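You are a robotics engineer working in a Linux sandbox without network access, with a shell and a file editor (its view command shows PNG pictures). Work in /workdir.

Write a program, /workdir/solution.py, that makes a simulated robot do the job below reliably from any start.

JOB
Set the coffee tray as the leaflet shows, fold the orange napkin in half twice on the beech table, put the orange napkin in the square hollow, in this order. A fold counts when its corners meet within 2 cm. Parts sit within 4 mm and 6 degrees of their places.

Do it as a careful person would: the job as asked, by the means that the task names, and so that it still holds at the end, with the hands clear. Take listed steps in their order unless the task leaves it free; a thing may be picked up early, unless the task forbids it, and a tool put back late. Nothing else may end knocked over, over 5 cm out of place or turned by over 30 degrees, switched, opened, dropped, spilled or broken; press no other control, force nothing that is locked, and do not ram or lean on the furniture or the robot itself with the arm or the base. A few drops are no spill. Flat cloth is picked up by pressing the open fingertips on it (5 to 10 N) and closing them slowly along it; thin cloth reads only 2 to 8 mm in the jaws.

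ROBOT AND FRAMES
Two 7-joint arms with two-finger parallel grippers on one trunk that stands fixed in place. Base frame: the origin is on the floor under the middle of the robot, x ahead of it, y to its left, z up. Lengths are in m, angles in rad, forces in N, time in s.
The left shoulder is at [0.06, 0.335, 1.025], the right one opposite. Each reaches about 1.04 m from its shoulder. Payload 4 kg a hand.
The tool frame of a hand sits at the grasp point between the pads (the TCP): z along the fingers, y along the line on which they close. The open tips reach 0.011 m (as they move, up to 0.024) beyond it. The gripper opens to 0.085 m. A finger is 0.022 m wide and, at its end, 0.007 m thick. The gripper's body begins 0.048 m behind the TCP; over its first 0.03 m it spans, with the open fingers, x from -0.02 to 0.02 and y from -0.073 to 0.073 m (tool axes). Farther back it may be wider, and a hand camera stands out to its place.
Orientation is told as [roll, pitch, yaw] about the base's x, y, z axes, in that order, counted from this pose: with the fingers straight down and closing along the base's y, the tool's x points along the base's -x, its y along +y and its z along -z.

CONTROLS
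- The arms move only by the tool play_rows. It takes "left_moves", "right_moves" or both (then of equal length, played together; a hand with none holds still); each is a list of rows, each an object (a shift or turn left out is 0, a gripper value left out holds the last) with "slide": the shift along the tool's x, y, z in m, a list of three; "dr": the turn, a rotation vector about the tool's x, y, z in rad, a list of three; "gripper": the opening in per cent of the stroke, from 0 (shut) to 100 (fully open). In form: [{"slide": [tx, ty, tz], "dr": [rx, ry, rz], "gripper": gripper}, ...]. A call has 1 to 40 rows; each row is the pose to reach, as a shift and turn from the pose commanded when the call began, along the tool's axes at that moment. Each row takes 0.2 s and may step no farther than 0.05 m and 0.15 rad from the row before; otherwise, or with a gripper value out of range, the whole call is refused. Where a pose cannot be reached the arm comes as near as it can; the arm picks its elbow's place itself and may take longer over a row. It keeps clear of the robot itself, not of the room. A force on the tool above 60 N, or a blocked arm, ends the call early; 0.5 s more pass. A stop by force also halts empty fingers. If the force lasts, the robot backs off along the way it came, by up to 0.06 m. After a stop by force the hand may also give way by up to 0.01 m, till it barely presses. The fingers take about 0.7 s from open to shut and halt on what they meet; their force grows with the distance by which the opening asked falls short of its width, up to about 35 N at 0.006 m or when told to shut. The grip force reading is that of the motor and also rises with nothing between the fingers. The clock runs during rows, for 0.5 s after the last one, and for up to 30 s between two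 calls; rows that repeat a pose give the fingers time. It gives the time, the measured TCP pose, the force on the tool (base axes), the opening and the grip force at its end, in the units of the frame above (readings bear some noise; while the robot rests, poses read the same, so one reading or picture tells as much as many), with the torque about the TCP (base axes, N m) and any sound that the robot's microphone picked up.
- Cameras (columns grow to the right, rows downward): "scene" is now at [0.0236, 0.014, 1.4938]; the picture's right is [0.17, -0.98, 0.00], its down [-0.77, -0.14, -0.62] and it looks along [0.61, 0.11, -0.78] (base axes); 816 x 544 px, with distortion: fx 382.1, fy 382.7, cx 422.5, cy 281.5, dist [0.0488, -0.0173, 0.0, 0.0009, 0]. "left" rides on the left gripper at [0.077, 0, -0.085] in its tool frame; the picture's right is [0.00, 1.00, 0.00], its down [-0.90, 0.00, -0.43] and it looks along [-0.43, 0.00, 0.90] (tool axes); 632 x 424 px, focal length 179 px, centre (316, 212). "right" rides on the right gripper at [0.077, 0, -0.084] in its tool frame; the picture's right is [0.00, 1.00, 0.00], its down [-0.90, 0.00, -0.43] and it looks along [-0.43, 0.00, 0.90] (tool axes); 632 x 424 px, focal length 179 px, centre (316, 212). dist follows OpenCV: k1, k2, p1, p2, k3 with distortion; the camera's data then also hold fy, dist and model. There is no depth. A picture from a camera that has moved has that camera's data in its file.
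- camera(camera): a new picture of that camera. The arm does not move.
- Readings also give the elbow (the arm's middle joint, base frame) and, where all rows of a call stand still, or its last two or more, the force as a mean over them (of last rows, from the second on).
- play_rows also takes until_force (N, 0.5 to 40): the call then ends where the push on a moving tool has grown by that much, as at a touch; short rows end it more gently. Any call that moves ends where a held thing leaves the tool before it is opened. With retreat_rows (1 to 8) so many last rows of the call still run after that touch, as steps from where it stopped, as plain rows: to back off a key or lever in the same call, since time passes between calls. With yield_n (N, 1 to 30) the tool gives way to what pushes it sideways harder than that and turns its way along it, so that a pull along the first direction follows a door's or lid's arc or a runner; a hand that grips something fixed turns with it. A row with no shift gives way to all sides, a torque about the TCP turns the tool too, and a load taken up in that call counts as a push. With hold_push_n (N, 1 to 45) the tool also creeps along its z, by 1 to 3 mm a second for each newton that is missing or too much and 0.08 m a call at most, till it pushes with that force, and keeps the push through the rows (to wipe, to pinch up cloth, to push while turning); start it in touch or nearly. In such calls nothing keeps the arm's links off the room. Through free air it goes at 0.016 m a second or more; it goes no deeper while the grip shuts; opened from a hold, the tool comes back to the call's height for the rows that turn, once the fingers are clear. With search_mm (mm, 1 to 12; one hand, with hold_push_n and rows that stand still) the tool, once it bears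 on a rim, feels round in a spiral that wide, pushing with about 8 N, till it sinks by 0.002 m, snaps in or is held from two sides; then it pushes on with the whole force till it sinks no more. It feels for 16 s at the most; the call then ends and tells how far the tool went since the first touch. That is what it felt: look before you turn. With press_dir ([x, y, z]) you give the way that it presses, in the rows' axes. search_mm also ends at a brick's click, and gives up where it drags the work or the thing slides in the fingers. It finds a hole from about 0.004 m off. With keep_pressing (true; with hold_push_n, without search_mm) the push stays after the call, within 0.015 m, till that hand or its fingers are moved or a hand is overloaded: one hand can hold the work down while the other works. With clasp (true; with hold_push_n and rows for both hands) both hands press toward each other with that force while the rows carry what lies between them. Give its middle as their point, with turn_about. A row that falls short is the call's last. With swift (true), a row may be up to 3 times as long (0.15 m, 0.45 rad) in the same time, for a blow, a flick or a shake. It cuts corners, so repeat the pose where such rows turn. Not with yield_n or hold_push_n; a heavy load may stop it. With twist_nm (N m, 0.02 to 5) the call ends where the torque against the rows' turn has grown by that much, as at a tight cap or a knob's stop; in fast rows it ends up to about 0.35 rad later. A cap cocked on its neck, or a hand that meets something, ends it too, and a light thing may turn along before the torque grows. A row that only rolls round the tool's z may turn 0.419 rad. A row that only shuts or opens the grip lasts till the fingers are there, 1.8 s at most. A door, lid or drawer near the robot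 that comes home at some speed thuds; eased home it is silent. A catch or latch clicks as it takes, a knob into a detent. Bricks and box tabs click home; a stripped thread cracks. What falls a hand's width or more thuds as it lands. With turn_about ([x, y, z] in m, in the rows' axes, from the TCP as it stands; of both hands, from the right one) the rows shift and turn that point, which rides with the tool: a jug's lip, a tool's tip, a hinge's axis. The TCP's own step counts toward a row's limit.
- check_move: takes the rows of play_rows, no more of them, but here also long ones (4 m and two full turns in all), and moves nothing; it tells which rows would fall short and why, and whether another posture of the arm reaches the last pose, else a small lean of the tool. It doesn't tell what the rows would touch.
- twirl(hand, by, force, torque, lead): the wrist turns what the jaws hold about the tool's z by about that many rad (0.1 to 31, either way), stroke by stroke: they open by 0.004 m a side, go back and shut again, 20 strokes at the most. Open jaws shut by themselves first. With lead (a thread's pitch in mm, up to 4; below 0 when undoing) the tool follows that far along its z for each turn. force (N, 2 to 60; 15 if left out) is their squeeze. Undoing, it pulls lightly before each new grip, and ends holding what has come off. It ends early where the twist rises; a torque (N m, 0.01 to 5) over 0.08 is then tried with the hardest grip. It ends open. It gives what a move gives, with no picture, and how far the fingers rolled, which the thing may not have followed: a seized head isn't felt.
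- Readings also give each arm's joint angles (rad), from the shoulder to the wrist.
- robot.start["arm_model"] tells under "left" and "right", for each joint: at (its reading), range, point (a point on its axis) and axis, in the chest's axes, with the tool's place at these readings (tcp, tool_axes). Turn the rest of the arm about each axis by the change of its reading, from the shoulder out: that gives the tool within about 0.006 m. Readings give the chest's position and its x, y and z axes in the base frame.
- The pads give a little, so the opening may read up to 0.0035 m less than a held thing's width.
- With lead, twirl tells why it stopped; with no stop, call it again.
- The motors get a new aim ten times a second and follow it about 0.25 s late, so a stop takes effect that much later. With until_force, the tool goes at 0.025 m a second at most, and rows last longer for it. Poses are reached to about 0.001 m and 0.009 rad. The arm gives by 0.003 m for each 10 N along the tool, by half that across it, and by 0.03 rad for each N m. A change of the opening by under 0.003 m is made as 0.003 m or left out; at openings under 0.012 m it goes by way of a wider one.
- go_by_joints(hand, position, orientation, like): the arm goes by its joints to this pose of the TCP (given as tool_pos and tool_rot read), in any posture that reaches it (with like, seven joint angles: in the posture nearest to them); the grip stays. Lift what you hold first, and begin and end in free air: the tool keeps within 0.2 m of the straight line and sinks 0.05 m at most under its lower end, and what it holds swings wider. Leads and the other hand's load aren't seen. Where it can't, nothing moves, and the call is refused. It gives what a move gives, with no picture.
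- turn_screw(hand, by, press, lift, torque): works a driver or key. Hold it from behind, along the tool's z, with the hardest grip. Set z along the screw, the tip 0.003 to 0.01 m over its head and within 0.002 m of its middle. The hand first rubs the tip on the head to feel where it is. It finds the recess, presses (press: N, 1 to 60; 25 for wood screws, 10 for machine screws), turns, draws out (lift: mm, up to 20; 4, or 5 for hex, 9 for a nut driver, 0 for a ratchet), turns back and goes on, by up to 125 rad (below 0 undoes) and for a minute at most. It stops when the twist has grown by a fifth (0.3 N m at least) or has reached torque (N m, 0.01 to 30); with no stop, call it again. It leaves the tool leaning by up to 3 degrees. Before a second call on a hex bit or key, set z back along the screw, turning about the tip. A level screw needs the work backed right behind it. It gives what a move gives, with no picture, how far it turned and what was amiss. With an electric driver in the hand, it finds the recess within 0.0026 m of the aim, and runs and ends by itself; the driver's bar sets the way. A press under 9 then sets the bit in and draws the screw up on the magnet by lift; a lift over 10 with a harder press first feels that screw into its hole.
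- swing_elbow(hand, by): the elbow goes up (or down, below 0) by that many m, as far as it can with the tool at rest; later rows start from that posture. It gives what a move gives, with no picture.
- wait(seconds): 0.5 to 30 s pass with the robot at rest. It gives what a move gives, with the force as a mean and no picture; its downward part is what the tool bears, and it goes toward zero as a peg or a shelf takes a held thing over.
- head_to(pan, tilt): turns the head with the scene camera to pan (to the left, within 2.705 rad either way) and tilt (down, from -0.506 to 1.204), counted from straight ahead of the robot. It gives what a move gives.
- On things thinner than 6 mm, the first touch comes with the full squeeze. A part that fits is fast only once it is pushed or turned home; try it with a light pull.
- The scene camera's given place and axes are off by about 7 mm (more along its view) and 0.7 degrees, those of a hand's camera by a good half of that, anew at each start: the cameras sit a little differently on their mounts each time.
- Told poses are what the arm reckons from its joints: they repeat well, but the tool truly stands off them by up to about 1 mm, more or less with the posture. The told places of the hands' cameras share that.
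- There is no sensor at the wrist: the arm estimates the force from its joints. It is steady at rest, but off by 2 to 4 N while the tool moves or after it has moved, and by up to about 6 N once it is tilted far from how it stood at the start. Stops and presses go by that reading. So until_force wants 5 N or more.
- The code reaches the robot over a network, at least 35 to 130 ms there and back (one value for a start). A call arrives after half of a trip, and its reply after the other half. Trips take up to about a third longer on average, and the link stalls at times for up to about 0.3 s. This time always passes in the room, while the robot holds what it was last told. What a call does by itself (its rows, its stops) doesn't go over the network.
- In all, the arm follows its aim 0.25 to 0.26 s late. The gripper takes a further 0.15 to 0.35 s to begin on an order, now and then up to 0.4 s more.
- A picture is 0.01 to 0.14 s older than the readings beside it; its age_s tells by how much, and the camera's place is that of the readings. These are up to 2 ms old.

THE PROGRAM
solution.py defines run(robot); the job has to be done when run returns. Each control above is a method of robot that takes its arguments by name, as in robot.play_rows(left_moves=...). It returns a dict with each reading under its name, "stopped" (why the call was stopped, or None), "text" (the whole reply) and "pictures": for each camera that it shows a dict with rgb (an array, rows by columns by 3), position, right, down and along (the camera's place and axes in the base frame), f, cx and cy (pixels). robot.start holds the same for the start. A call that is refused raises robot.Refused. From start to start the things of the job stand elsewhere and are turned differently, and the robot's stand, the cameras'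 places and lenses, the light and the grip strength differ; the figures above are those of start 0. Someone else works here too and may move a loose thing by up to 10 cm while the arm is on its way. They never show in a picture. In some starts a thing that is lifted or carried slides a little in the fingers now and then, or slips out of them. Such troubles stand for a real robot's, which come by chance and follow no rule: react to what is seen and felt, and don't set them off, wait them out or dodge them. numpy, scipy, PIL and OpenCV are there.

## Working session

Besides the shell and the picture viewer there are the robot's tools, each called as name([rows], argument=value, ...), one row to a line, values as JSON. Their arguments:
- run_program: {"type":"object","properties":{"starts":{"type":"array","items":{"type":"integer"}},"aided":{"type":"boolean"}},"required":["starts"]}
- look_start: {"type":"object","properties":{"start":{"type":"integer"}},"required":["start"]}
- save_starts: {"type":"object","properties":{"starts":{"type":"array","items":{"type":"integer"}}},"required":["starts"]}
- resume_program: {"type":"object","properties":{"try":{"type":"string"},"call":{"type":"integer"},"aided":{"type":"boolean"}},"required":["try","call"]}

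Start 0 reads:
clock: 0.0
left_tool_pos: [0.5321, 0.5318, 1.0058]
left_tool_rot: [0.0, 0.0, 0.0]
left_ft_force: [0.0, 0.0, 0.0]
left_wrist_torque: [0.0, 0.0, 0.0]
left_width: 0.0851
left_gripper_force: 0.1
left_joint angles: [0.007, 0.579, 0.731, 1.314, -0.38, 1.389, -2.431]
left_elbow: [0.2939, 0.335, 1.3749]
right_tool_pos: [0.4581, -0.0395, 0.9915]
right_tool_rot: [0.0, 0.0, 0.0]
right_ft_force: [0.0, 0.0, 0.0]
right_wrist_torque: [0.0, 0.0, 0.0]
right_width: 0.0851
right_gripper_force: 0.0
right_joint angles: [0.489, 0.492, -0.223, 1.4, 0.112, 1.26, 2.421]
right_elbow: [0.2371, -0.242, 1.3959]
chest position: [-0.0, 0.0001, 1.0247]
chest axes: [[1.0, 0.0, 0.0], [0.0, 1.0, 0.0], [0.0, 0.0, 1.0]]
head pan, tilt: [0.175, 0.897]
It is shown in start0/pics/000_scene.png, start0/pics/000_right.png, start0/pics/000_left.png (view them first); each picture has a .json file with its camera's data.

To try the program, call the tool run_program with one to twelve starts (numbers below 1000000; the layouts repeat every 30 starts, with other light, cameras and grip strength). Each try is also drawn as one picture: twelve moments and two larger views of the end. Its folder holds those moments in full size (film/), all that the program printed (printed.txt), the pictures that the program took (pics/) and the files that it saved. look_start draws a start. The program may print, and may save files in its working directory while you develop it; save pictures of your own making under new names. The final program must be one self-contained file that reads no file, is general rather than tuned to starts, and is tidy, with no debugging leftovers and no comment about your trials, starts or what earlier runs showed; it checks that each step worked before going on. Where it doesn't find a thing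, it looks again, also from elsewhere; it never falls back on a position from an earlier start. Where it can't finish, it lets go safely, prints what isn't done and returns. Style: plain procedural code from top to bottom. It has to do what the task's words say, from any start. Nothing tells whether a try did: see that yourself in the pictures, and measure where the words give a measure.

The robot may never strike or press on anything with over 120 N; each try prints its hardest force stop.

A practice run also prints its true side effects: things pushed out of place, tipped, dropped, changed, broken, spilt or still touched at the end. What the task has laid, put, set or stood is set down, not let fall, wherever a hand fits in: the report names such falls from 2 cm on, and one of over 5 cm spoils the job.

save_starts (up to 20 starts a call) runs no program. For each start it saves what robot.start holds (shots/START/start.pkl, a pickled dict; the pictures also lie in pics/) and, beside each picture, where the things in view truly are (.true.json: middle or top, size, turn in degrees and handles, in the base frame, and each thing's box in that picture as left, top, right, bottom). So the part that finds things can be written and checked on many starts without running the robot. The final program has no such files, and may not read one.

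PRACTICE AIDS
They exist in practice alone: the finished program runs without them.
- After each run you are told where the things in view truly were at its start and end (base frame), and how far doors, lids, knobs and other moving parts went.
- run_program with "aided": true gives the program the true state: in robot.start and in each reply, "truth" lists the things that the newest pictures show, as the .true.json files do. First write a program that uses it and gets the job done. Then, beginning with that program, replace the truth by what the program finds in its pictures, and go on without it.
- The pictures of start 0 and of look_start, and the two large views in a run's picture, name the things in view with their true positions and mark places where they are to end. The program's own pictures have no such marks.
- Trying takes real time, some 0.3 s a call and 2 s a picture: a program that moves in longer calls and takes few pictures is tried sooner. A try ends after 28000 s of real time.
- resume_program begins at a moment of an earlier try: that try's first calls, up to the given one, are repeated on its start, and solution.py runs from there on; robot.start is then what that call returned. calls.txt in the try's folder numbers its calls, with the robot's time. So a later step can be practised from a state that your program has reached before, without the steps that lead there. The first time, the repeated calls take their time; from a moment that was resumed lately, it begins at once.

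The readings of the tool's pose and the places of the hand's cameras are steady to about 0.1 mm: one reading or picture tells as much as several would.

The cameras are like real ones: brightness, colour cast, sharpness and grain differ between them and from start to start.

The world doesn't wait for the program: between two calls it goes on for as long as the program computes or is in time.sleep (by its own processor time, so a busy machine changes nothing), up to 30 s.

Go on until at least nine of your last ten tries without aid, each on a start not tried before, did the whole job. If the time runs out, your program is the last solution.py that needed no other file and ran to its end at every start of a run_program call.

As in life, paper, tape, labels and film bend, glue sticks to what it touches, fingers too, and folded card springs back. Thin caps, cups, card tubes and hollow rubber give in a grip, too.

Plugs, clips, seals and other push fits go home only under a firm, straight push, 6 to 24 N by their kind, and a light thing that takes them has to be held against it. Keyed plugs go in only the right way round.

```bash
cd /workdir; ls -laR . | head -50; nproc; free -g; python3 -c "import cv2, scipy, numpy; print(cv2.__version__, scipy.__version__, numpy.__version__)"; cat start0/pics/*.json
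```

```text
.:
total 16
drwxr-xr-x  4 agent agent 4096 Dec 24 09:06 .
drwxr-xr-x 22 root  root  4096 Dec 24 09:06 ..
drwxr-xr-x  2 agent agent 4096 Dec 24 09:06 pics
drwxr-xr-x  3 agent agent 4096 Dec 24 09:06 start0

./pics:
total 8
drwxr-xr-x 2 agent agent 4096 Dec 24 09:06 .
drwxr-xr-x 4 agent agent 4096 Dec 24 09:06 ..

./start0:
total 12
drwxr-xr-x 3 agent agent 4096 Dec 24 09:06 .
drwxr-xr-x 4 agent agent 4096 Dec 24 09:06 ..
drwxr-xr-x 2 agent agent 4096 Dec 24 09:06 pics

./start0/pics:
total 1508
drwxr-xr-x 2 agent agent   4096 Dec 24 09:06 .
drwxr-xr-x 3 agent agent   4096 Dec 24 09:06 ..
-rw-r--r-- 1 agent agent    196 Jan  1  1970 000_left.json
-rw-r--r-- 1 agent agent 433659 Jan  1  1970 000_left.png
-rw-r--r-- 1 agent agent    192 Jan  1  1970 000_right.json
-rw-r--r-- 1 agent agent 447274 Jan  1  1970 000_right.png
-rw-r--r-- 1 agent agent    270 Jan  1  1970 000_scene.json
-rw-r--r-- 1 agent agent 636997 Jan  1  1970 000_scene.png
2
               total        used        free      shared  buff/cache   available
Mem:               3           0           3           0           0           3
Swap:              0           0           0
4.12.0 1.16.1 2.3.5
{"position": [0.4542, 0.5316, 1.0899], "right": [-0.0009, 1.0, -0.0003], "down": [0.9025, 0.0009, 0.4308], "along": [0.4308, 0.0001, -0.9025], "f": 178.8, "cx": 316.0, "cy": 212.0, "age_s": 0.055}{"position": [0.3816, -0.039, 1.0757], "right": [-0.0011, 1.0, -0.0], "down": [0.9021, 0.001, 0.4315], "along": [0.4315, 0.0005, -0.9021], "f": 178.8, "cx": 316.0, "cy": 212.0, "age_s": 0.035}{"position": [0.0236, 0.014, 1.4938], "right": [0.174, -0.9847, 0.0], "down": [-0.7693, -0.136, -0.6243], "along": [0.6148, 0.1087, -0.7812], "f": 382.1, "cx": 422.5, "cy": 281.5, "fy": 382.7, "dist": [0.0488, -0.0173, 0.0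, 0.0009, 0], "model": "radial", "age_s": 0.037}
```

View /workdir/start0/pics/000_scene.png

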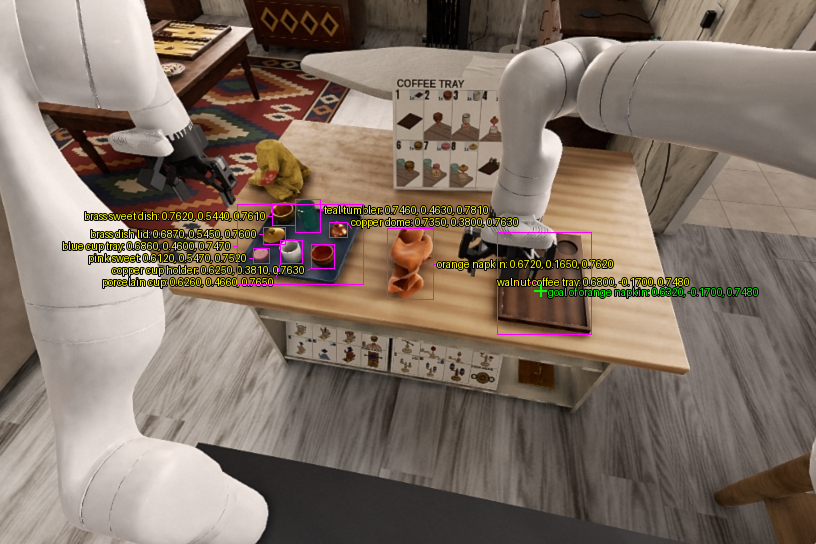

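View /workdir/start0/pics/000_right.png

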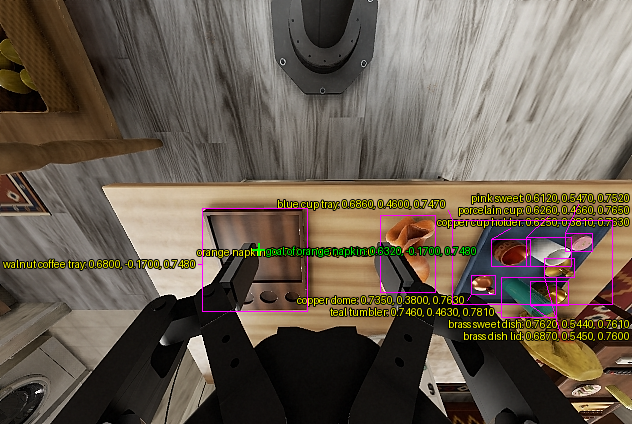

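View /workdir/start0/pics/000_left.png

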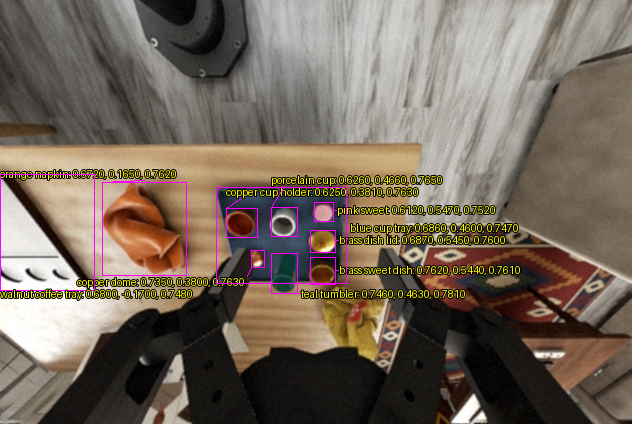

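save_starts(starts=[0,1,2,3,4,5,6,7,8,9,10,11,12,13,14,15,16,17,18,19])

```text
shots/0: start.pkl, pics/000_scene.true.json, pics/000_right.true.json, pics/000_left.true.json
shots/1: start.pkl, pics/000_scene.true.json, pics/000_right.true.json, pics/000_left.true.json
shots/2: start.pkl, pics/000_scene.true.json, pics/000_right.true.json, pics/000_left.true.json
shots/3: start.pkl, pics/000_scene.true.json, pics/000_right.true.json, pics/000_left.true.json
shots/4: start.pkl, pics/000_scene.true.json, pics/000_right.true.json, pics/000_left.true.json
shots/5: start.pkl, pics/000_scene.true.json, pics/000_right.true.json, pics/000_left.true.json
shots/6: start.pkl, pics/000_scene.true.json, pics/000_right.true.json, pics/000_left.true.json
shots/7: start.pkl, pics/000_scene.true.json, pics/000_right.true.json, pics/000_left.true.json
shots/8: start.pkl, pics/000_scene.true.json, pics/000_right.true.json, pics/000_left.true.json
shots/9: start.pkl, pics/000_scene.true.json, pics/000_right.true.json, pics/000_left.true.json
shots/10: start.pkl, pics/000_scene.true.json, pics/000_right.true.json, pics/000_left.true.json
shots/11: start.pkl, pics/000_scene.true.json, pics/000_right.true.json, pics/000_left.true.json
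shots/12: start.pkl, pics/000_scene.true.json, pics/000_right.true.json, pics/000_left.true.json
shots/13: start.pkl, pics/000_scene.true.json, pics/000_right.true.json, pics/000_left.true.json
shots/14: start.pkl, pics/000_scene.true.json, pics/000_right.true.json, pics/000_left.true.json
shots/15: start.pkl, pics/000_scene.true.json, pics/000_right.true.json, pics/000_left.true.json
shots/16: start.pkl, pics/000_scene.true.json, pics/000_right.true.json, pics/000_left.true.json
shots/17: start.pkl, pics/000_scene.true.json, pics/000_right.true.json, pics/000_left.true.json
shots/18: start.pkl, pics/000_scene.true.json, pics/000_right.true.json, pics/000_left.true.json
shots/19: start.pkl, pics/000_scene.true.json, pics/000_right.true.json, pics/000_left.true.json
```

save_starts(starts=[20,21,22,23,24,25,26,27,28,29])

```text
shots/20: start.pkl, pics/000_scene.true.json, pics/000_right.true.json, pics/000_left.true.json
shots/21: start.pkl, pics/000_scene.true.json, pics/000_right.true.json, pics/000_left.true.json
shots/22: start.pkl, pics/000_scene.true.json, pics/000_right.true.json, pics/000_left.true.json
shots/23: start.pkl, pics/000_scene.true.json, pics/000_right.true.json, pics/000_left.true.json
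shots/24: start.pkl, pics/000_scene.true.json, pics/000_right.true.json, pics/000_left.true.json
shots/25: start.pkl, pics/000_scene.true.json, pics/000_right.true.json, pics/000_left.true.json
shots/26: start.pkl, pics/000_scene.true.json, pics/000_right.true.json, pics/000_left.true.json
shots/27: start.pkl, pics/000_scene.true.json, pics/000_right.true.json, pics/000_left.true.json
shots/28: start.pkl, pics/000_scene.true.json, pics/000_right.true.json, pics/000_left.true.json
shots/29: start.pkl, pics/000_scene.true.json, pics/000_right.true.json, pics/000_left.true.json
```

```bash
cd /workdir; ls shots/0/pics; cat shots/0/pics/000_scene.true.json; echo; python3 -c "
import pickle
s=pickle.load(open('shots/0/start.pkl','rb'))
for k,v in s.items():
    if k!='pictures': print(k,':',v)
for k,v in s['pictures'].items(): print(k,{a:(b if a!='rgb' else b.shape) for a,b in v.items()})
"; pip list 2>/dev/null; which gcc g++ cc clang
```

```text
000_left.json
000_left.png
000_left.true.json
000_right.json
000_right.png
000_right.true.json
000_scene.json
000_scene.png
000_scene.true.json
{"time_s": 0.0, "things": [{"name": "copper cup holder", "centre": [0.625, 0.381, 0.763], "size": [0.057, 0.057, 0.038], "yaw": -91.0, "tilt": 0, "foot_top_z": [0.744, 0.782], "box": [311, 244, 334, 268]}, {"name": "porcelain cup", "centre": [0.626, 0.466, 0.765], "size": [0.047, 0.047, 0.042], "yaw": -91.0, "tilt": 0, "foot_top_z": [0.744, 0.786], "box": [280, 240, 302, 263]}, {"name": "copper dome", "centre": [0.735, 0.38, 0.763], "size": [0.05, 0.05, 0.039], "yaw": -91.0, "tilt": 0, "foot_top_z": [0.744, 0.783], "box": [329, 222, 347, 237]}, {"name": "teal tumbler", "centre": [0.746, 0.463, 0.781], "size": [0.05, 0.05, 0.075], "yaw": -91.0, "tilt": 0, "foot_top_z": [0.744, 0.819], "box":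 [295, 199, 320, 232]}, {"name": "brass sweet dish", "centre": [0.762, 0.544, 0.761], "size": [0.059, 0.059, 0.034], "yaw": -91.0, "tilt": 0, "foot_top_z": [0.744, 0.778], "box": [272, 203, 295, 225]}, {"name": "pink sweet", "centre": [0.612, 0.547, 0.752], "size": [0.038, 0.038, 0.016], "yaw": -91.0, "tilt": 0, "foot_top_z": [0.744, 0.76], "box": [253, 248, 269, 263]}, {"name": "brass dish lid", "centre": [0.687, 0.545, 0.76], "size": [0.058, 0.058, 0.032], "yaw": -91.0, "tilt": 0, "foot_top_z": [0.744, 0.776], "box": [263, 227, 285, 244]}, {"name": "orange napkin", "centre": [0.672, 0.165, 0.762], "corners": [[0.557, 0.148, 0.741], [0.746, 0.127, 0.764], [0.771, 0.199, 0.741], [0.549, 0.194, 0.77]], "top_z": 0.797, "own_corners": [[0.668, 0.162, 0.74], [0.771, 0.199, 0.741], [0.711, 0.127, 0.783], [0.548, 0.16, 0.741]], "lies_open": 0.22, "box": [387, 228, 433, 299]}, {"name": "beech table", "top": [0.88, 0.13, 0.74], "size": [1.19, 0.79], "yaw": -90.0}, {"name": "square hollow", "top": [0.632, -0.17, 0.748], "size": [0.188, 0.188], "yaw": -90.0}, {"name": "blue cup tray", "centre": [0.686, 0.46, 0.747], "size": [0.26, 0.25, 0.014], "yaw": -91.0, "tilt": 0, "foot_top_z": [0.74, 0.754], "box": [237, 204, 363, 284]}, {"name": "walnut coffee tray", "centre": [0.68, -0.17, 0.748], "size": [0.204, 0.3, 0.016], "yaw": -90.0, "tilt": 0, "foot_top_z": [0.74, 0.756], "box": [497, 232, 591, 334]}]}
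stopped : None
text : clock: 0.0
left_tool_pos: [0.5321, 0.5318, 1.0058]
left_tool_rot: [0.0, 0.0, 0.0]
left_ft_force: [0.0, 0.0, 0.0]
left_wrist_torque: [0.0, 0.0, 0.0]
left_width: 0.0851
left_gripper_force: 0.1
left_joint angles: [0.007, 0.579, 0.731, 1.314, -0.38, 1.389, -2.431]
left_elbow: [0.2939, 0.335, 1.3749]
right_tool_pos: [0.4581, -0.0395, 0.9915]
right_tool_rot: [0.0, 0.0, 0.0]
right_ft_force: [0.0, 0.0, 0.0]
right_wrist_torque: [0.0, 0.0, 0.0]
right_width: 0.0851
right_gripper_force: 0.0
right_joint angles: [0.489, 0.492, -0.223, 1.4, 0.112, 1.26, 2.421]
right_elbow: [0.2371, -0.242, 1.3959]
chest position: [-0.0, 0.0001, 1.0247]
chest axes: [[1.0, 0.0, 0.0], [0.0, 1.0, 0.0], [0.0, 0.0, 1.0]]
head pan, tilt: [0.175, 0.897]
clock : 0.0
left_tool_pos : [0.5321, 0.5318, 1.0058]
left_tool_rot : [0.0, 0.0, 0.0]
left_ft_force : [0.0, 0.0, 0.0]
left_wrist_torque : [0.0, 0.0, 0.0]
left_width : 0.0851
left_gripper_force : 0.1
left_joint angles : [0.007, 0.579, 0.731, 1.314, -0.38, 1.389, -2.431]
left_elbow : [0.2939, 0.335, 1.3749]
right_tool_pos : [0.4581, -0.0395, 0.9915]
right_tool_rot : [0.0, 0.0, 0.0]
right_ft_force : [0.0, 0.0, 0.0]
right_wrist_torque : [0.0, 0.0, 0.0]
right_width : 0.0851
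right_gripper_force : 0.0
right_joint angles : [0.489, 0.492, -0.223, 1.4, 0.112, 1.26, 2.421]
right_elbow : [0.2371, -0.242, 1.3959]
chest position : [-0.0, 0.0001, 1.0247]
chest axes : [[1.0, 0.0, 0.0], [0.0, 1.0, 0.0], [0.0, 0.0, 1.0]]
head pan, tilt : [0.175, 0.897]
arm_model : {'left': {'at': [0.00698, 0.57945, 0.73182, 1.31388, -0.38135, 1.38858, -2.43159], 'range': [[-3.05433, 3.05433], [-2.19911, 2.19911], [-3.05433, 3.05433], [0.03491, 2.53073], [-3.05433, 3.05433], [-2.04204, 2.04204], [-3.05433, 3.05433]], 'point': [[0.06, 0.33, -0.1284], [0.06, 0.3354, 0.0], [0.1753, 0.3409, 0.176], [0.294, 0.3354, 0.3498], [0.453, 0.4642, 0.3096], [0.5321, 0.532, 0.2904], [0.5321, 0.5318, 0.1229]], 'axis': [[0.0, 0.0, -1.0], [0.0071, 1.0, 0.0], [0.5475, -0.0039, 0.8368], [-0.5539, 0.7479, 0.3659], [0.7457, 0.6411, -0.1814], [-0.6519, 0.7583, 0.0], [-0.0002, -0.0002, -1.0]], 'slides': [False, False, False, False, False, False, False], 'tcp': [0.5321, 0.5318, -0.0191], 'tool_axes': [[-1.0, -0.0001, 0.0002], [-0.0001, 1.0, -0.0002], [-0.0002, -0.0002, -1.0]]}, 'right': {'at': [0.48834, 0.49271, -0.2241, 1.40045, 0.11083, 1.26048, 2.42164], 'range': [[-3.05433, 3.05433], [-2.19911, 2.19911], [-3.05433, 3.05433], [0.03491, 2.53073], [-3.05433, 3.05433], [-2.04204, 2.04204], [-3.05433, 3.05433]], 'point': [[0.06, -0.33, -0.1284], [0.0625, -0.3347, 0.0], [0.1534, -0.2937, 0.1854], [0.2372, -0.2421, 0.3714], [0.3824, -0.1063, 0.3085], [0.4581, -0.0396, 0.2762], [0.4581, -0.0395, 0.1087]], 'axis': [[0.0, 0.0, 1.0], [-0.4691, 0.8831, 0.0], [-0.4177, -0.2219, -0.8811], [-0.6303, 0.7692, 0.1051], [-0.7158, -0.6282, 0.3051], [-0.6597, 0.7515, -0.0002], [-0.0005, -0.0001, 1.0]], 'slides': [False, False, False, False, False, False, False], 'tcp': [0.4581, -0.0394, -0.0333], 'tool_axes': [[-1.0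, -0.0004, -0.0005], [-0.0004, 1.0, 0.0001], [0.0005, 0.0001, -1.0]]}}
scene {'position': array([0.0236, 0.014 , 1.4938]), 'right': array([ 0.174 , -0.9847,  0.    ]), 'down': array([-0.7693, -0.136 , -0.6243]), 'along': array([ 0.6148,  0.1087, -0.7812]), 'f': 382.1, 'cx': 422.5, 'cy': 281.5, 'fy': 382.7, 'dist': array([ 0.0488, -0.0173,  0.    ,  0.0009,  0.    ]), 'model': 'radial', 'age_s': 0.037, 'rgb': (544, 816, 3)}
right {'position': array([ 0.3816, -0.039 ,  1.0757]), 'right': array([-0.0011,  1.    , -0.    ]), 'down': array([0.9021, 0.001 , 0.4315]), 'along': array([ 4.315e-01,  5.000e-04, -9.021e-01]), 'f': 178.8, 'cx': 316.0, 'cy': 212.0, 'age_s': 0.035, 'rgb': (424, 632, 3)}
left {'position': array([0.4542, 0.5316, 1.0899]), 'right': array([-9.e-04,  1.e+00, -3.e-04]), 'down': array([9.025e-01, 9.000e-04, 4.308e-01]), 'along': array([ 4.308e-01,  1.000e-04, -9.025e-01]), 'f': 178.8, 'cx': 316.0, 'cy': 212.0, 'age_s': 0.055, 'rgb': (424, 632, 3)}which: no gcc in (/usr/local/sbin:/usr/local/bin:/usr/sbin:/usr/bin:/sbin:/bin)
which: no g++ in (/usr/local/sbin:/usr/local/bin:/usr/sbin:/usr/bin:/sbin:/bin)
which: no cc in (/usr/local/sbin:/usr/local/bin:/usr/sbin:/usr/bin:/sbin:/bin)
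which: no clang in (/usr/local/sbin:/usr/local/bin:/usr/sbin:/usr/bin:/sbin:/bin)
```

```bash
cd /workdir; mkdir -p tmp; cat > tmp/sheet.py <<'E'
import pickle,cv2,numpy as np
ims=[]
for s in range(30):
    d=pickle.load(open(f'shots/{s}/start.pkl','rb'))
    im=d['pictures']['scene']['rgb'][:,:,::-1].copy()
    im=im[40:400,130:730].copy()
    cv2.putText(im,str(s),(5,25),0,0.9,(0,255,0),2)
    ims.append(im)
for k in range(0,30,9):
    a=ims[k:k+9]
    while len(a)<9:a.append(a[0]*0)
    cv2.imwrite(f'tmp/sheet{k//9}.jpg',np.vstack([np.hstack(a[i:i+3]) for i in (0,3,6)]))
E
python3 tmp/sheet.py; python3 - <<'E'
import json,pickle
for s in range(30):
    th={}
    for c in ('scene','left','right'):
        for t in json.load(open(f'/workdir/shots/{s}/pics/000_{c}.true.json'))['things']: th[t['name']]=t
    d=pickle.load(open(f'/workdir/shots/{s}/start.pkl','rb'))
    out=[]
    for n,t in th.items():
        if 'tray' in n or 'table' in n or 'hollow' in n: out.append(f"{n[:8]} {t.get('centre',t.get('top'))} {t['size'][:2]} {t['yaw']}")
        if 'napkin' in n: out.append(f"nap {t['centre']} {t['lies_open']}")
    print(s,len(th),' | '.join(out).replace(', ',','))
E
```

```text
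0 12 nap [0.672,0.165,0.762] 0.22 | beech ta [0.88,0.13,0.74] [1.19,0.79] -90.0 | square h [0.632,-0.17,0.748] [0.188,0.188] -90.0 | blue cup [0.686,0.46,0.747] [0.26,0.25] -91.0 | walnut c [0.68,-0.17,0.748] [0.204,0.3] -90.0
1 11 nap [0.709,0.152,0.763] 0.19 | beech ta [0.88,0.13,0.74] [1.19,0.79] -90.0 | square h [0.632,-0.17,0.748] [0.188,0.188] -90.0 | blue cup [0.675,0.464,0.747] [0.26,0.25] -87.0
2 12 nap [0.673,0.07,0.759] 0.2 | beech ta [0.88,0.13,0.74] [1.19,0.79] -90.0 | square h [0.632,-0.17,0.748] [0.188,0.188] -90.0 | blue cup [0.672,0.439,0.747] [0.26,0.25] -94.0 | walnut c [0.68,-0.17,0.748] [0.204,0.3] -90.0
3 12 nap [0.418,-0.575,0.761] 0.24 | beech ta [0.573,-0.672,0.74] [1.19,0.79] -135.0 | blue cup [0.654,-0.298,0.747] [0.26,0.25] -133.0 | walnut c [0.219,-0.743,0.748] [0.204,0.3] -135.0
4 12 nap [0.689,0.12,0.765] 0.22 | beech ta [0.88,0.13,0.74] [1.19,0.79] -90.0 | square h [0.632,-0.17,0.748] [0.188,0.188] -90.0 | walnut c [0.68,-0.17,0.748] [0.204,0.3] -90.0 | blue cup [0.675,0.445,0.747] [0.26,0.25] -94.0
5 11 nap [0.613,0.083,0.762] 0.25 | beech ta [0.88,0.13,0.74] [1.19,0.79] -90.0 | square h [0.632,-0.17,0.748] [0.188,0.188] -90.0 | walnut c [0.68,-0.17,0.748] [0.204,0.3] -90.0
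6 12 nap [0.595,0.098,0.76] 0.21 | beech ta [0.88,0.13,0.74] [1.19,0.79] -90.0 | square h [0.632,-0.17,0.748] [0.188,0.188] -90.0 | blue cup [0.702,0.44,0.747] [0.26,0.25] -92.0 | walnut c [0.68,-0.17,0.748] [0.204,0.3] -90.0
7 11 nap [0.709,0.18,0.758] 0.2 | beech ta [0.88,0.13,0.74] [1.19,0.79] -90.0 | square h [0.632,-0.17,0.748] [0.188,0.188] -90.0 | blue cup [0.67,0.45,0.747] [0.26,0.25] -90.0
8 12 nap [0.651,0.198,0.761] 0.22 | beech ta [0.88,0.18,0.74] [1.19,0.79] -90.0 | square h [0.632,-0.12,0.748] [0.188,0.188] -90.0 | walnut c [0.68,-0.12,0.748] [0.204,0.3] -90.0 | blue cup [0.674,0.501,0.747] [0.26,0.25] -87.0
9 12 nap [0.625,0.118,0.758] 0.3 | beech ta [0.88,0.13,0.74] [1.19,0.79] -90.0 | square h [0.632,-0.17,0.748] [0.188,0.188] -90.0 | walnut c [0.68,-0.17,0.748] [0.204,0.3] -90.0 | blue cup [0.679,0.467,0.747] [0.26,0.25] -79.0
10 11 nap [0.628,0.19,0.758] 0.21 | beech ta [0.88,0.23,0.74] [1.19,0.79] -90.0 | square h [0.632,-0.07,0.748] [0.188,0.188] -90.0 | blue cup [0.691,0.557,0.747] [0.26,0.25] -89.0
11 11 nap [0.65,0.217,0.763] 0.23 | beech ta [0.88,0.18,0.74] [1.19,0.79] -90.0 | square h [0.632,-0.12,0.748] [0.188,0.188] -90.0 | blue cup [0.676,0.512,0.747] [0.26,0.25] -84.0
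12 11 nap [0.651,0.164,0.76] 0.18 | beech ta [0.88,0.13,0.74] [1.19,0.79] -90.0 | square h [0.632,-0.17,0.748] [0.188,0.188] -90.0 | blue cup [0.675,0.467,0.747] [0.26,0.25] -90.0
13 12 nap [0.727,0.055,0.76] 0.2 | beech ta [0.88,0.08,0.74] [1.19,0.79] -90.0 | square h [0.632,-0.22,0.748] [0.188,0.188] -90.0 | walnut c [0.68,-0.22,0.748] [0.204,0.3] -90.0 | blue cup [0.692,0.42,0.747] [0.26,0.25] -89.0
14 12 nap [0.649,0.109,0.758] 0.23 | beech ta [0.88,0.13,0.74] [1.19,0.79] -90.0 | square h [0.632,-0.17,0.748] [0.188,0.188] -90.0 | blue cup [0.676,0.471,0.747] [0.26,0.25] -79.0 | walnut c [0.68,-0.17,0.748] [0.204,0.3] -90.0
15 11 nap [0.691,0.118,0.762] 0.24 | beech ta [0.88,0.13,0.74] [1.19,0.79] -90.0 | square h [0.632,-0.17,0.748] [0.188,0.188] -90.0 | blue cup [0.676,0.451,0.747] [0.26,0.25] -87.0
16 12 nap [0.656,0.189,0.761] 0.23 | beech ta [0.88,0.13,0.74] [1.19,0.79] -90.0 | square h [0.632,-0.17,0.748] [0.188,0.188] -90.0 | blue cup [0.688,0.477,0.747] [0.26,0.25] -93.0 | walnut c [0.68,-0.17,0.748] [0.204,0.3] -90.0
17 11 nap [0.702,0.151,0.763] 0.22 | beech ta [0.88,0.13,0.74] [1.19,0.79] -90.0 | square h [0.632,-0.17,0.748] [0.188,0.188] -90.0 | blue cup [0.681,0.458,0.747] [0.26,0.25] -85.0
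18 12 nap [0.71,0.083,0.756] 0.25 | beech ta [0.88,0.13,0.74] [1.19,0.79] -90.0 | square h [0.632,-0.17,0.748] [0.188,0.188] -90.0 | blue cup [0.675,0.448,0.747] [0.26,0.25] -88.0 | walnut c [0.68,-0.17,0.748] [0.204,0.3] -90.0
19 12 nap [0.684,0.075,0.766] 0.2 | beech ta [0.88,0.08,0.74] [1.19,0.79] -90.0 | square h [0.632,-0.22,0.748] [0.188,0.188] -90.0 | blue cup [0.671,0.417,0.747] [0.26,0.25] -95.0 | walnut c [0.68,-0.22,0.748] [0.204,0.3] -90.0
20 11 nap [0.707,0.069,0.761] 0.23 | beech ta [0.88,0.08,0.74] [1.19,0.79] -90.0 | square h [0.632,-0.22,0.748] [0.188,0.188] -90.0 | walnut c [0.68,-0.22,0.748] [0.204,0.3] -90.0
21 11 nap [0.714,0.145,0.758] 0.2 | beech ta [0.88,0.13,0.74] [1.19,0.79] -90.0 | square h [0.632,-0.17,0.748] [0.188,0.188] -90.0 | blue cup [0.682,0.468,0.747] [0.26,0.25] -85.0
22 12 nap [0.699,0.086,0.762] 0.21 | beech ta [0.88,0.08,0.74] [1.19,0.79] -90.0 | square h [0.632,-0.22,0.748] [0.188,0.188] -90.0 | walnut c [0.68,-0.22,0.748] [0.204,0.3] -90.0 | blue cup [0.676,0.406,0.747] [0.26,0.25] -90.0
23 12 nap [0.586,0.159,0.761] 0.2 | beech ta [0.88,0.13,0.74] [1.19,0.79] -90.0 | square h [0.632,-0.17,0.748] [0.188,0.188] -90.0 | blue cup [0.675,0.444,0.747] [0.26,0.25] -87.0 | walnut c [0.68,-0.17,0.748] [0.204,0.3] -90.0
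24 12 nap [0.669,0.108,0.757] 0.23 | beech ta [0.88,0.13,0.74] [1.19,0.79] -90.0 | square h [0.632,-0.17,0.748] [0.188,0.188] -90.0 | blue cup [0.681,0.449,0.747] [0.26,0.25] -90.0 | walnut c [0.68,-0.17,0.748] [0.204,0.3] -90.0
25 11 nap [0.696,0.071,0.757] 0.2 | beech ta [0.88,0.13,0.74] [1.19,0.79] -90.0 | square h [0.632,-0.17,0.748] [0.188,0.188] -90.0 | walnut c [0.68,-0.17,0.748] [0.204,0.3] -90.0
26 12 nap [0.651,0.265,0.757] 0.22 | beech ta [0.88,0.23,0.74] [1.19,0.79] -90.0 | square h [0.632,-0.07,0.748] [0.188,0.188] -90.0 | blue cup [0.673,0.567,0.747] [0.26,0.25] -78.0 | walnut c [0.68,-0.07,0.748] [0.204,0.3] -90.0
27 11 nap [0.707,0.159,0.76] 0.21 | beech ta [0.88,0.13,0.74] [1.19,0.79] -90.0 | square h [0.632,-0.17,0.748] [0.188,0.188] -90.0 | blue cup [0.673,0.464,0.747] [0.26,0.25] -83.0
28 11 nap [0.7,0.167,0.762] 0.2 | beech ta [0.88,0.13,0.74] [1.19,0.79] -90.0 | square h [0.632,-0.17,0.748] [0.188,0.188] -90.0 | blue cup [0.679,0.448,0.747] [0.26,0.25] -93.0
29 11 nap [0.714,0.069,0.76] 0.21 | beech ta [0.88,0.13,0.74] [1.19,0.79] -90.0 | square h [0.632,-0.17,0.748] [0.188,0.188] -90.0 | blue cup [0.682,0.464,0.747] [0.26,0.25] -83.0
```

View /workdir/tmp/sheet0.jpg

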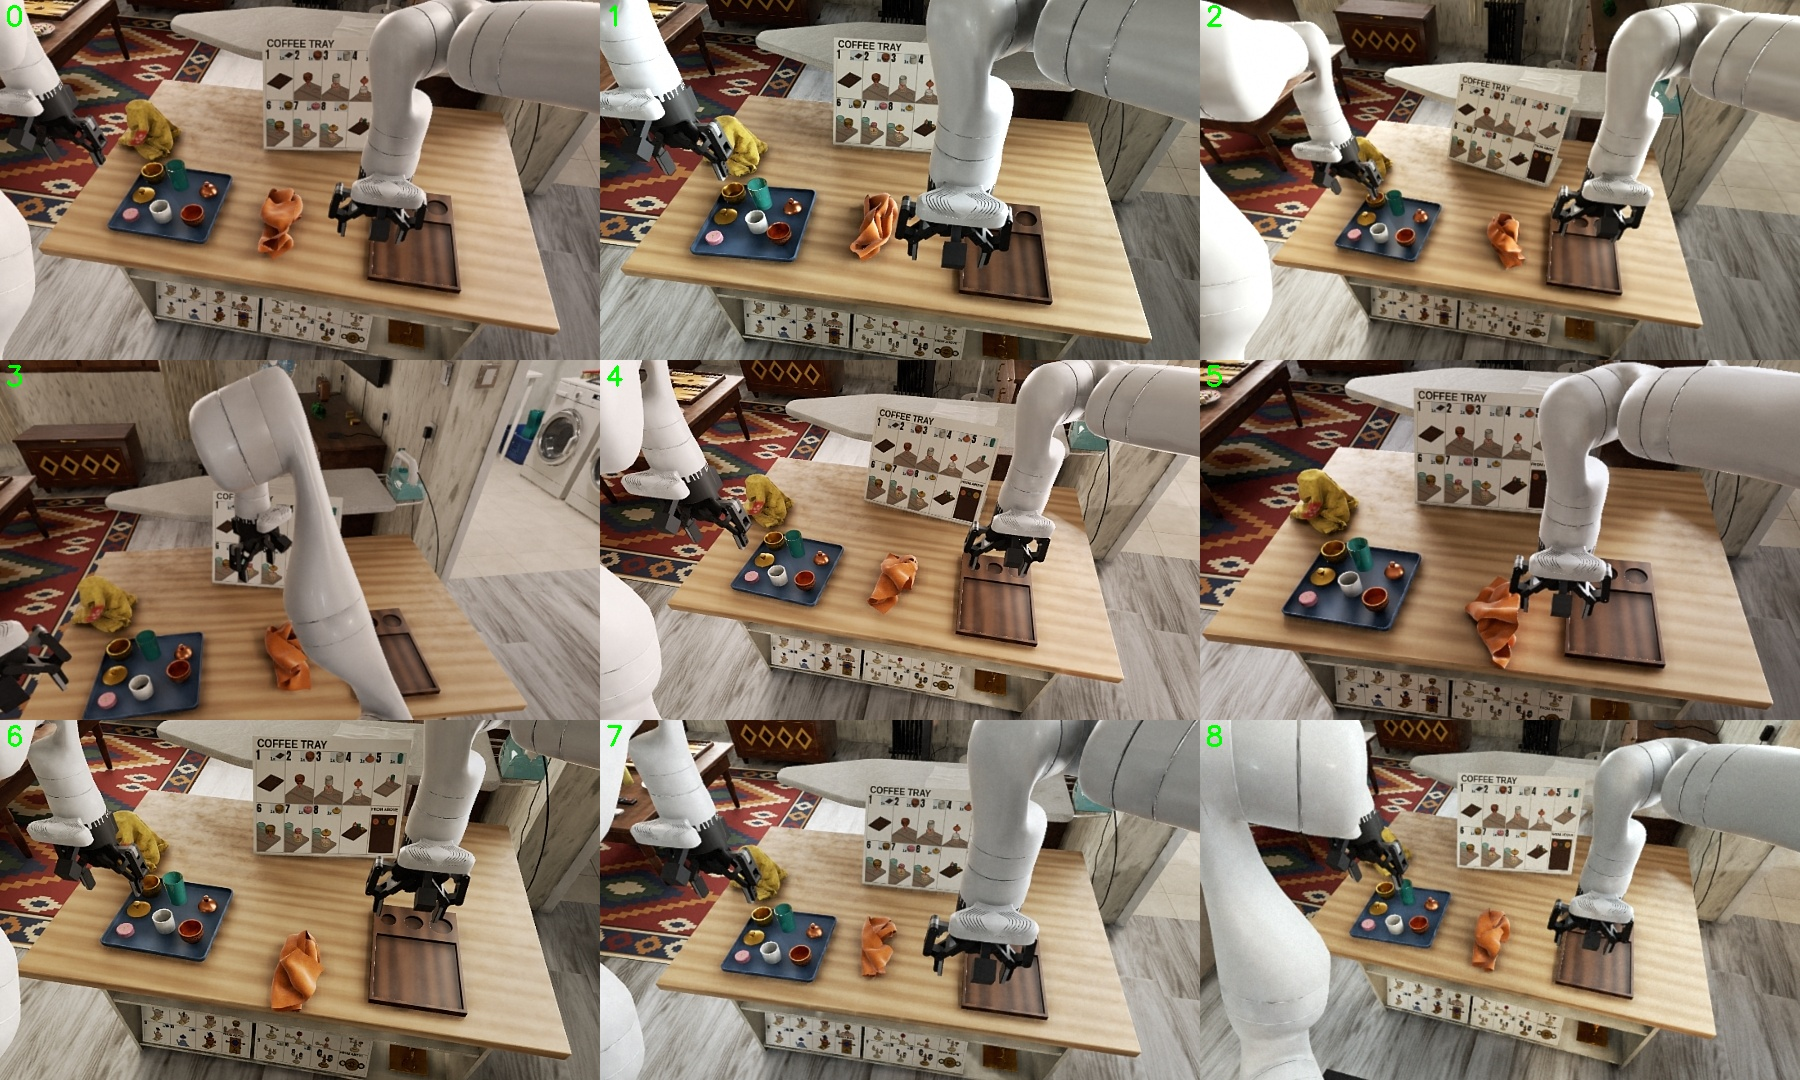

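View /workdir/tmp/sheet1.jpg

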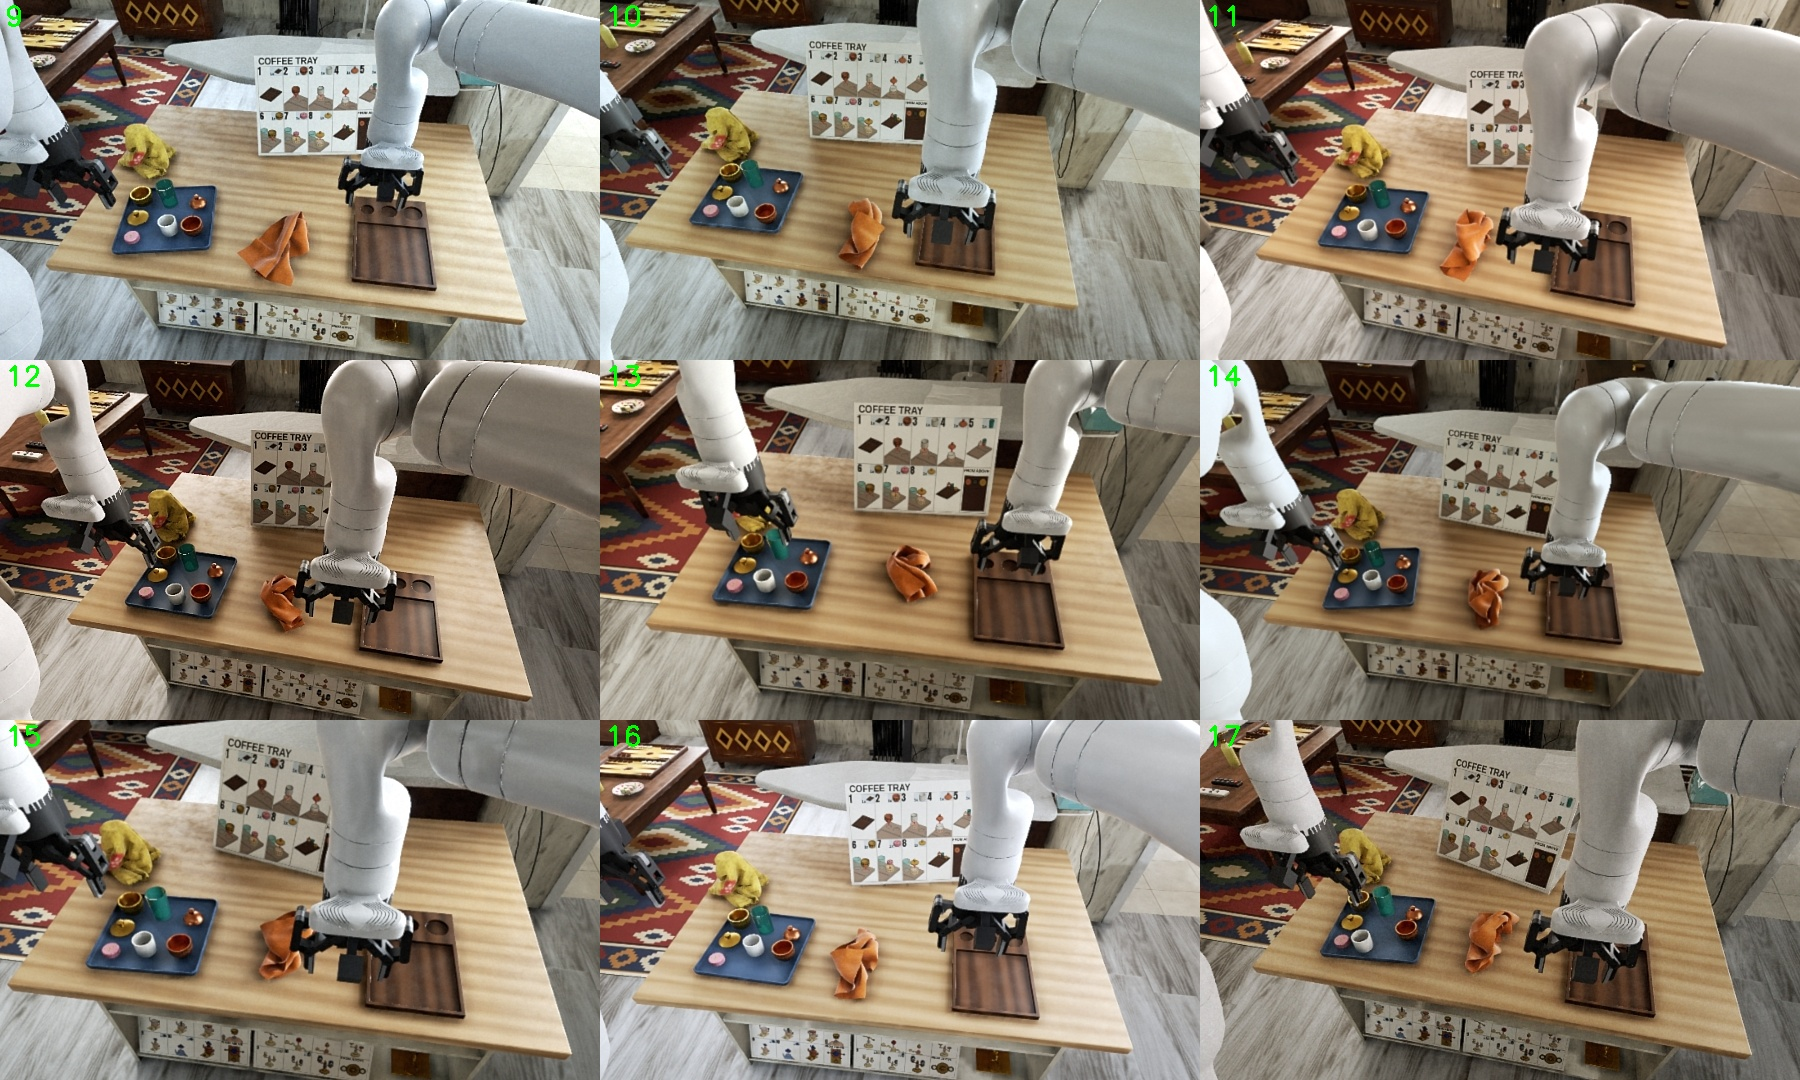

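```bash
cd /workdir; python3 - <<'E'
import json,pickle,numpy as np
for s in range(30):
    th={}
    for c in ('scene','left','right'):
        for t in json.load(open(f'/workdir/shots/{s}/pics/000_{c}.true.json'))['things']: th[t['name']]=t
    d=pickle.load(open(f'/workdir/shots/{s}/start.pkl','rb'))
    print(s,d['left_tool_pos'],d['left_tool_rot'][2],d['right_tool_pos'],d['right_tool_rot'][2],d['chest position'][2],d['head pan, tilt'],[d['pictures'][c]['f'] for c in d['pictures']])
    if 'blue cup tray' not in th or s not in (0,1,3,9,26): continue
    b=th['blue cup tray']; a=np.radians(b['yaw']+90); R=np.array([[np.cos(a),np.sin(a)],[-np.sin(a),np.cos(a)]])
    print('   ',[(n[-6:],(R@(np.array(t['centre'][:2])-b['centre'][:2])*1000).round().astype(int).tolist(),t['size'][1:]) for n,t in th.items() if 'foot_top_z' in t and 'tray' not in n])
E
```

```text
0 [0.5321, 0.5318, 1.0058] 0.0 [0.4581, -0.0395, 0.9915] 0.0 1.0247 [0.175, 0.897] [382.1, 178.8, 178.8]
    [('holder', [-60, -80], [0.057, 0.038]), ('in cup', [-60, 5], [0.047, 0.042]), ('r dome', [50, -79], [0.05, 0.039]), ('umbler', [60, 4], [0.05, 0.075]), ('t dish', [75, 85], [0.059, 0.034]), (' sweet', [-76, 86], [0.038, 0.016]), ('sh lid', [0, 85], [0.058, 0.032])]
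1 [0.4877, 0.4111, 1.0742] 0.0 [0.3763, -0.0158, 1.0671] 0.002 1.0249 [0.152, 0.867] [388.1, 178.8, 178.8]
    [('holder', [-60, -80], [0.057, 0.038]), ('in cup', [-26, -11], [0.047, 0.042]), ('r dome', [50, -80], [0.05, 0.039]), ('umbler', [59, 3], [0.05, 0.075]), ('t dish', [75, 85], [0.059, 0.034]), (' sweet', [-75, 85], [0.038, 0.016]), ('sh lid', [-1, 85], [0.058, 0.032])]
2 [0.557, 0.4305, 0.9815] 0.0 [0.4473, -0.1064, 1.06] 0.0 1.025 [0.168, 0.874] [318.3, 178.8, 178.8]
3 [0.454, -0.07, 1.0787] 0.0 [0.4972, -0.5646, 1.0006] 0.0 1.0248 [-0.908, 0.719] [351.1, 178.8, 178.8]
    [('holder', [-27, -81], [0.057, 0.038]), ('in cup', [-59, 5], [0.047, 0.042]), ('r dome', [50, -80], [0.05, 0.039]), ('umbler', [61, 2], [0.05, 0.075]), ('t dish', [76, 84], [0.059, 0.034]), (' sweet', [-74, 85], [0.038, 0.016]), ('sh lid', [2, 85], [0.058, 0.032]), ('eaflet', [399, -379], [0.193, 0.265])]
4 [0.4483, 0.4238, 1.0539] 0.0 [0.5316, -0.1119, 1.0021] 0.0 1.0249 [0.182, 0.908] [336.2, 178.8, 178.8]
5 [0.3026, 0.7392, 0.9903] 0.0 [0.4592, -0.0259, 0.9852] 0.0 1.0249 [0.147, 0.885] [413.5, 178.8, 178.8]
6 [0.5453, 0.4393, 0.9776] 0.0 [0.536, -0.0886, 1.0145] 0.0 1.0249 [0.162, 0.895] [404.6, 178.8, 178.8]
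7 [0.4837, 0.3988, 1.0814] -0.002 [0.3735, -0.0432, 1.0811] 0.002 1.0248 [0.162, 0.873] [357.1, 178.8, 178.8]
8 [0.4726, 0.3909, 1.0635] 0.0 [0.4577, -0.0445, 1.0027] 0.0 1.0248 [0.26, 0.918] [324.3, 178.8, 178.8]
9 [0.4383, 0.4483, 1.0495] -0.002 [0.5377, -0.0792, 1.0144] 0.0 1.0248 [0.138, 0.876] [357.7, 178.8, 178.8]
    [('holder', [-60, -80], [0.057, 0.038]), ('in cup', [-51, -14], [0.047, 0.042]), ('r dome', [50, -80], [0.05, 0.039]), ('umbler', [60, 3], [0.05, 0.075]), ('t dish', [75, 85], [0.059, 0.034]), (' sweet', [-75, 85], [0.038, 0.016]), ('sh lid', [-1, 85], [0.058, 0.032])]
10 [0.4758, 0.5836, 1.0337] 0.0 [0.3759, -0.0078, 1.0714] 0.0 1.0248 [0.164, 0.918] [343.9, 178.8, 178.8]
11 [0.436, 0.5259, 1.0869] 0.0 [0.3764, 0.0143, 1.053] -0.007 1.0248 [0.211, 0.869] [354.3, 178.8, 178.8]
12 [0.4613, 0.4244, 1.0343] 0.0 [0.376, 0.0011, 1.0655] 0.0 1.0247 [0.19, 0.871] [342.8, 178.8, 178.8]
13 [0.4925, 0.3036, 1.0544] 0.002 [0.5251, -0.1391, 1.0] 0.002 1.0247 [0.129, 0.881] [376.1, 178.8, 178.8]
14 [0.4586, 0.4407, 1.0226] 0.0 [0.4561, -0.0567, 1.0154] 0.002 1.0248 [0.134, 0.894] [319.6, 178.8, 178.8]
15 [0.4638, 0.4221, 1.0766] 0.0 [0.376, -0.0069, 1.0618] 0.0 1.0246 [0.147, 0.88] [412.9, 178.8, 178.8]
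16 [0.4807, 0.533, 1.0774] 0.0 [0.4547, -0.0653, 1.0525] -0.002 1.0249 [0.126, 0.862] [367.4, 178.8, 178.8]
17 [0.4822, 0.4008, 1.0333] -0.002 [0.3738, -0.0413, 1.0614] 0.0 1.0246 [0.187, 0.88] [358.0, 178.8, 178.8]
18 [0.5636, 0.4211, 0.9789] -0.001 [0.4557, -0.0604, 1.0192] 0.0 1.0247 [0.119, 0.86] [345.2, 178.8, 178.8]
19 [0.541, 0.4205, 1.0262] 0.0 [0.445, -0.1151, 1.0459] 0.0 1.0248 [0.127, 0.902] [397.8, 178.8, 178.8]
20 [0.316, 0.7266, 0.9838] 0.0 [0.4545, -0.0708, 1.0683] 0.002 1.0247 [0.119, 0.911] [353.7, 178.8, 178.8]
21 [0.5723, 0.4314, 0.9949] 0.002 [0.3749, -0.0295, 1.0681] 0.0 1.0248 [0.14, 0.871] [368.6, 178.8, 178.8]
22 [0.456, 0.2956, 1.0775] 0.0 [0.4529, -0.0807, 1.0383] 0.0 1.0246 [0.089, 0.848] [325.6, 178.8, 178.8]
23 [0.4974, 0.4645, 1.0014] 0.002 [0.4567, -0.0538, 0.9796] 0.002 1.0245 [0.204, 0.92] [318.1, 178.8, 178.8]
24 [0.4939, 0.4715, 1.0117] 0.0 [0.4508, -0.0891, 1.0809] 0.0 1.0249 [0.141, 0.859] [362.4, 178.8, 178.8]
25 [0.3042, 0.7347, 1.0297] -0.002 [0.4524, -0.0825, 1.0763] 0.0 1.0249 [0.218, 0.833] [400.6, 178.8, 178.8]
26 [0.4972, 0.5655, 1.0508] 0.002 [0.3755, 0.0183, 0.999] 0.0 1.0248 [0.232, 0.887] [344.5, 178.8, 178.8]
    [('holder', [-60, -80], [0.057, 0.038]), ('in cup', [-60, 5], [0.047, 0.042]), ('r dome', [50, -80], [0.05, 0.039]), ('umbler', [60, 4], [0.05, 0.075]), ('t dish', [74, 85], [0.059, 0.034]), (' sweet', [-76, 85], [0.038, 0.016]), ('sh lid', [0, 85], [0.058, 0.032])]
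27 [0.5086, 0.3667, 1.0451] 0.0 [0.3749, -0.0309, 1.0854] 0.0 1.0249 [0.141, 0.881] [428.4, 178.8, 178.8]
28 [0.5183, 0.4683, 1.033] 0.0 [0.3761, -0.0107, 1.0387] 0.0 1.0249 [0.141, 0.888] [411.0, 178.8, 178.8]
29 [0.4942, 0.4519, 0.9905] 0.0 [0.3751, -0.0297, 1.0581] 0.0 1.0247 [0.12, 0.874] [346.0, 178.8, 178.8]
```

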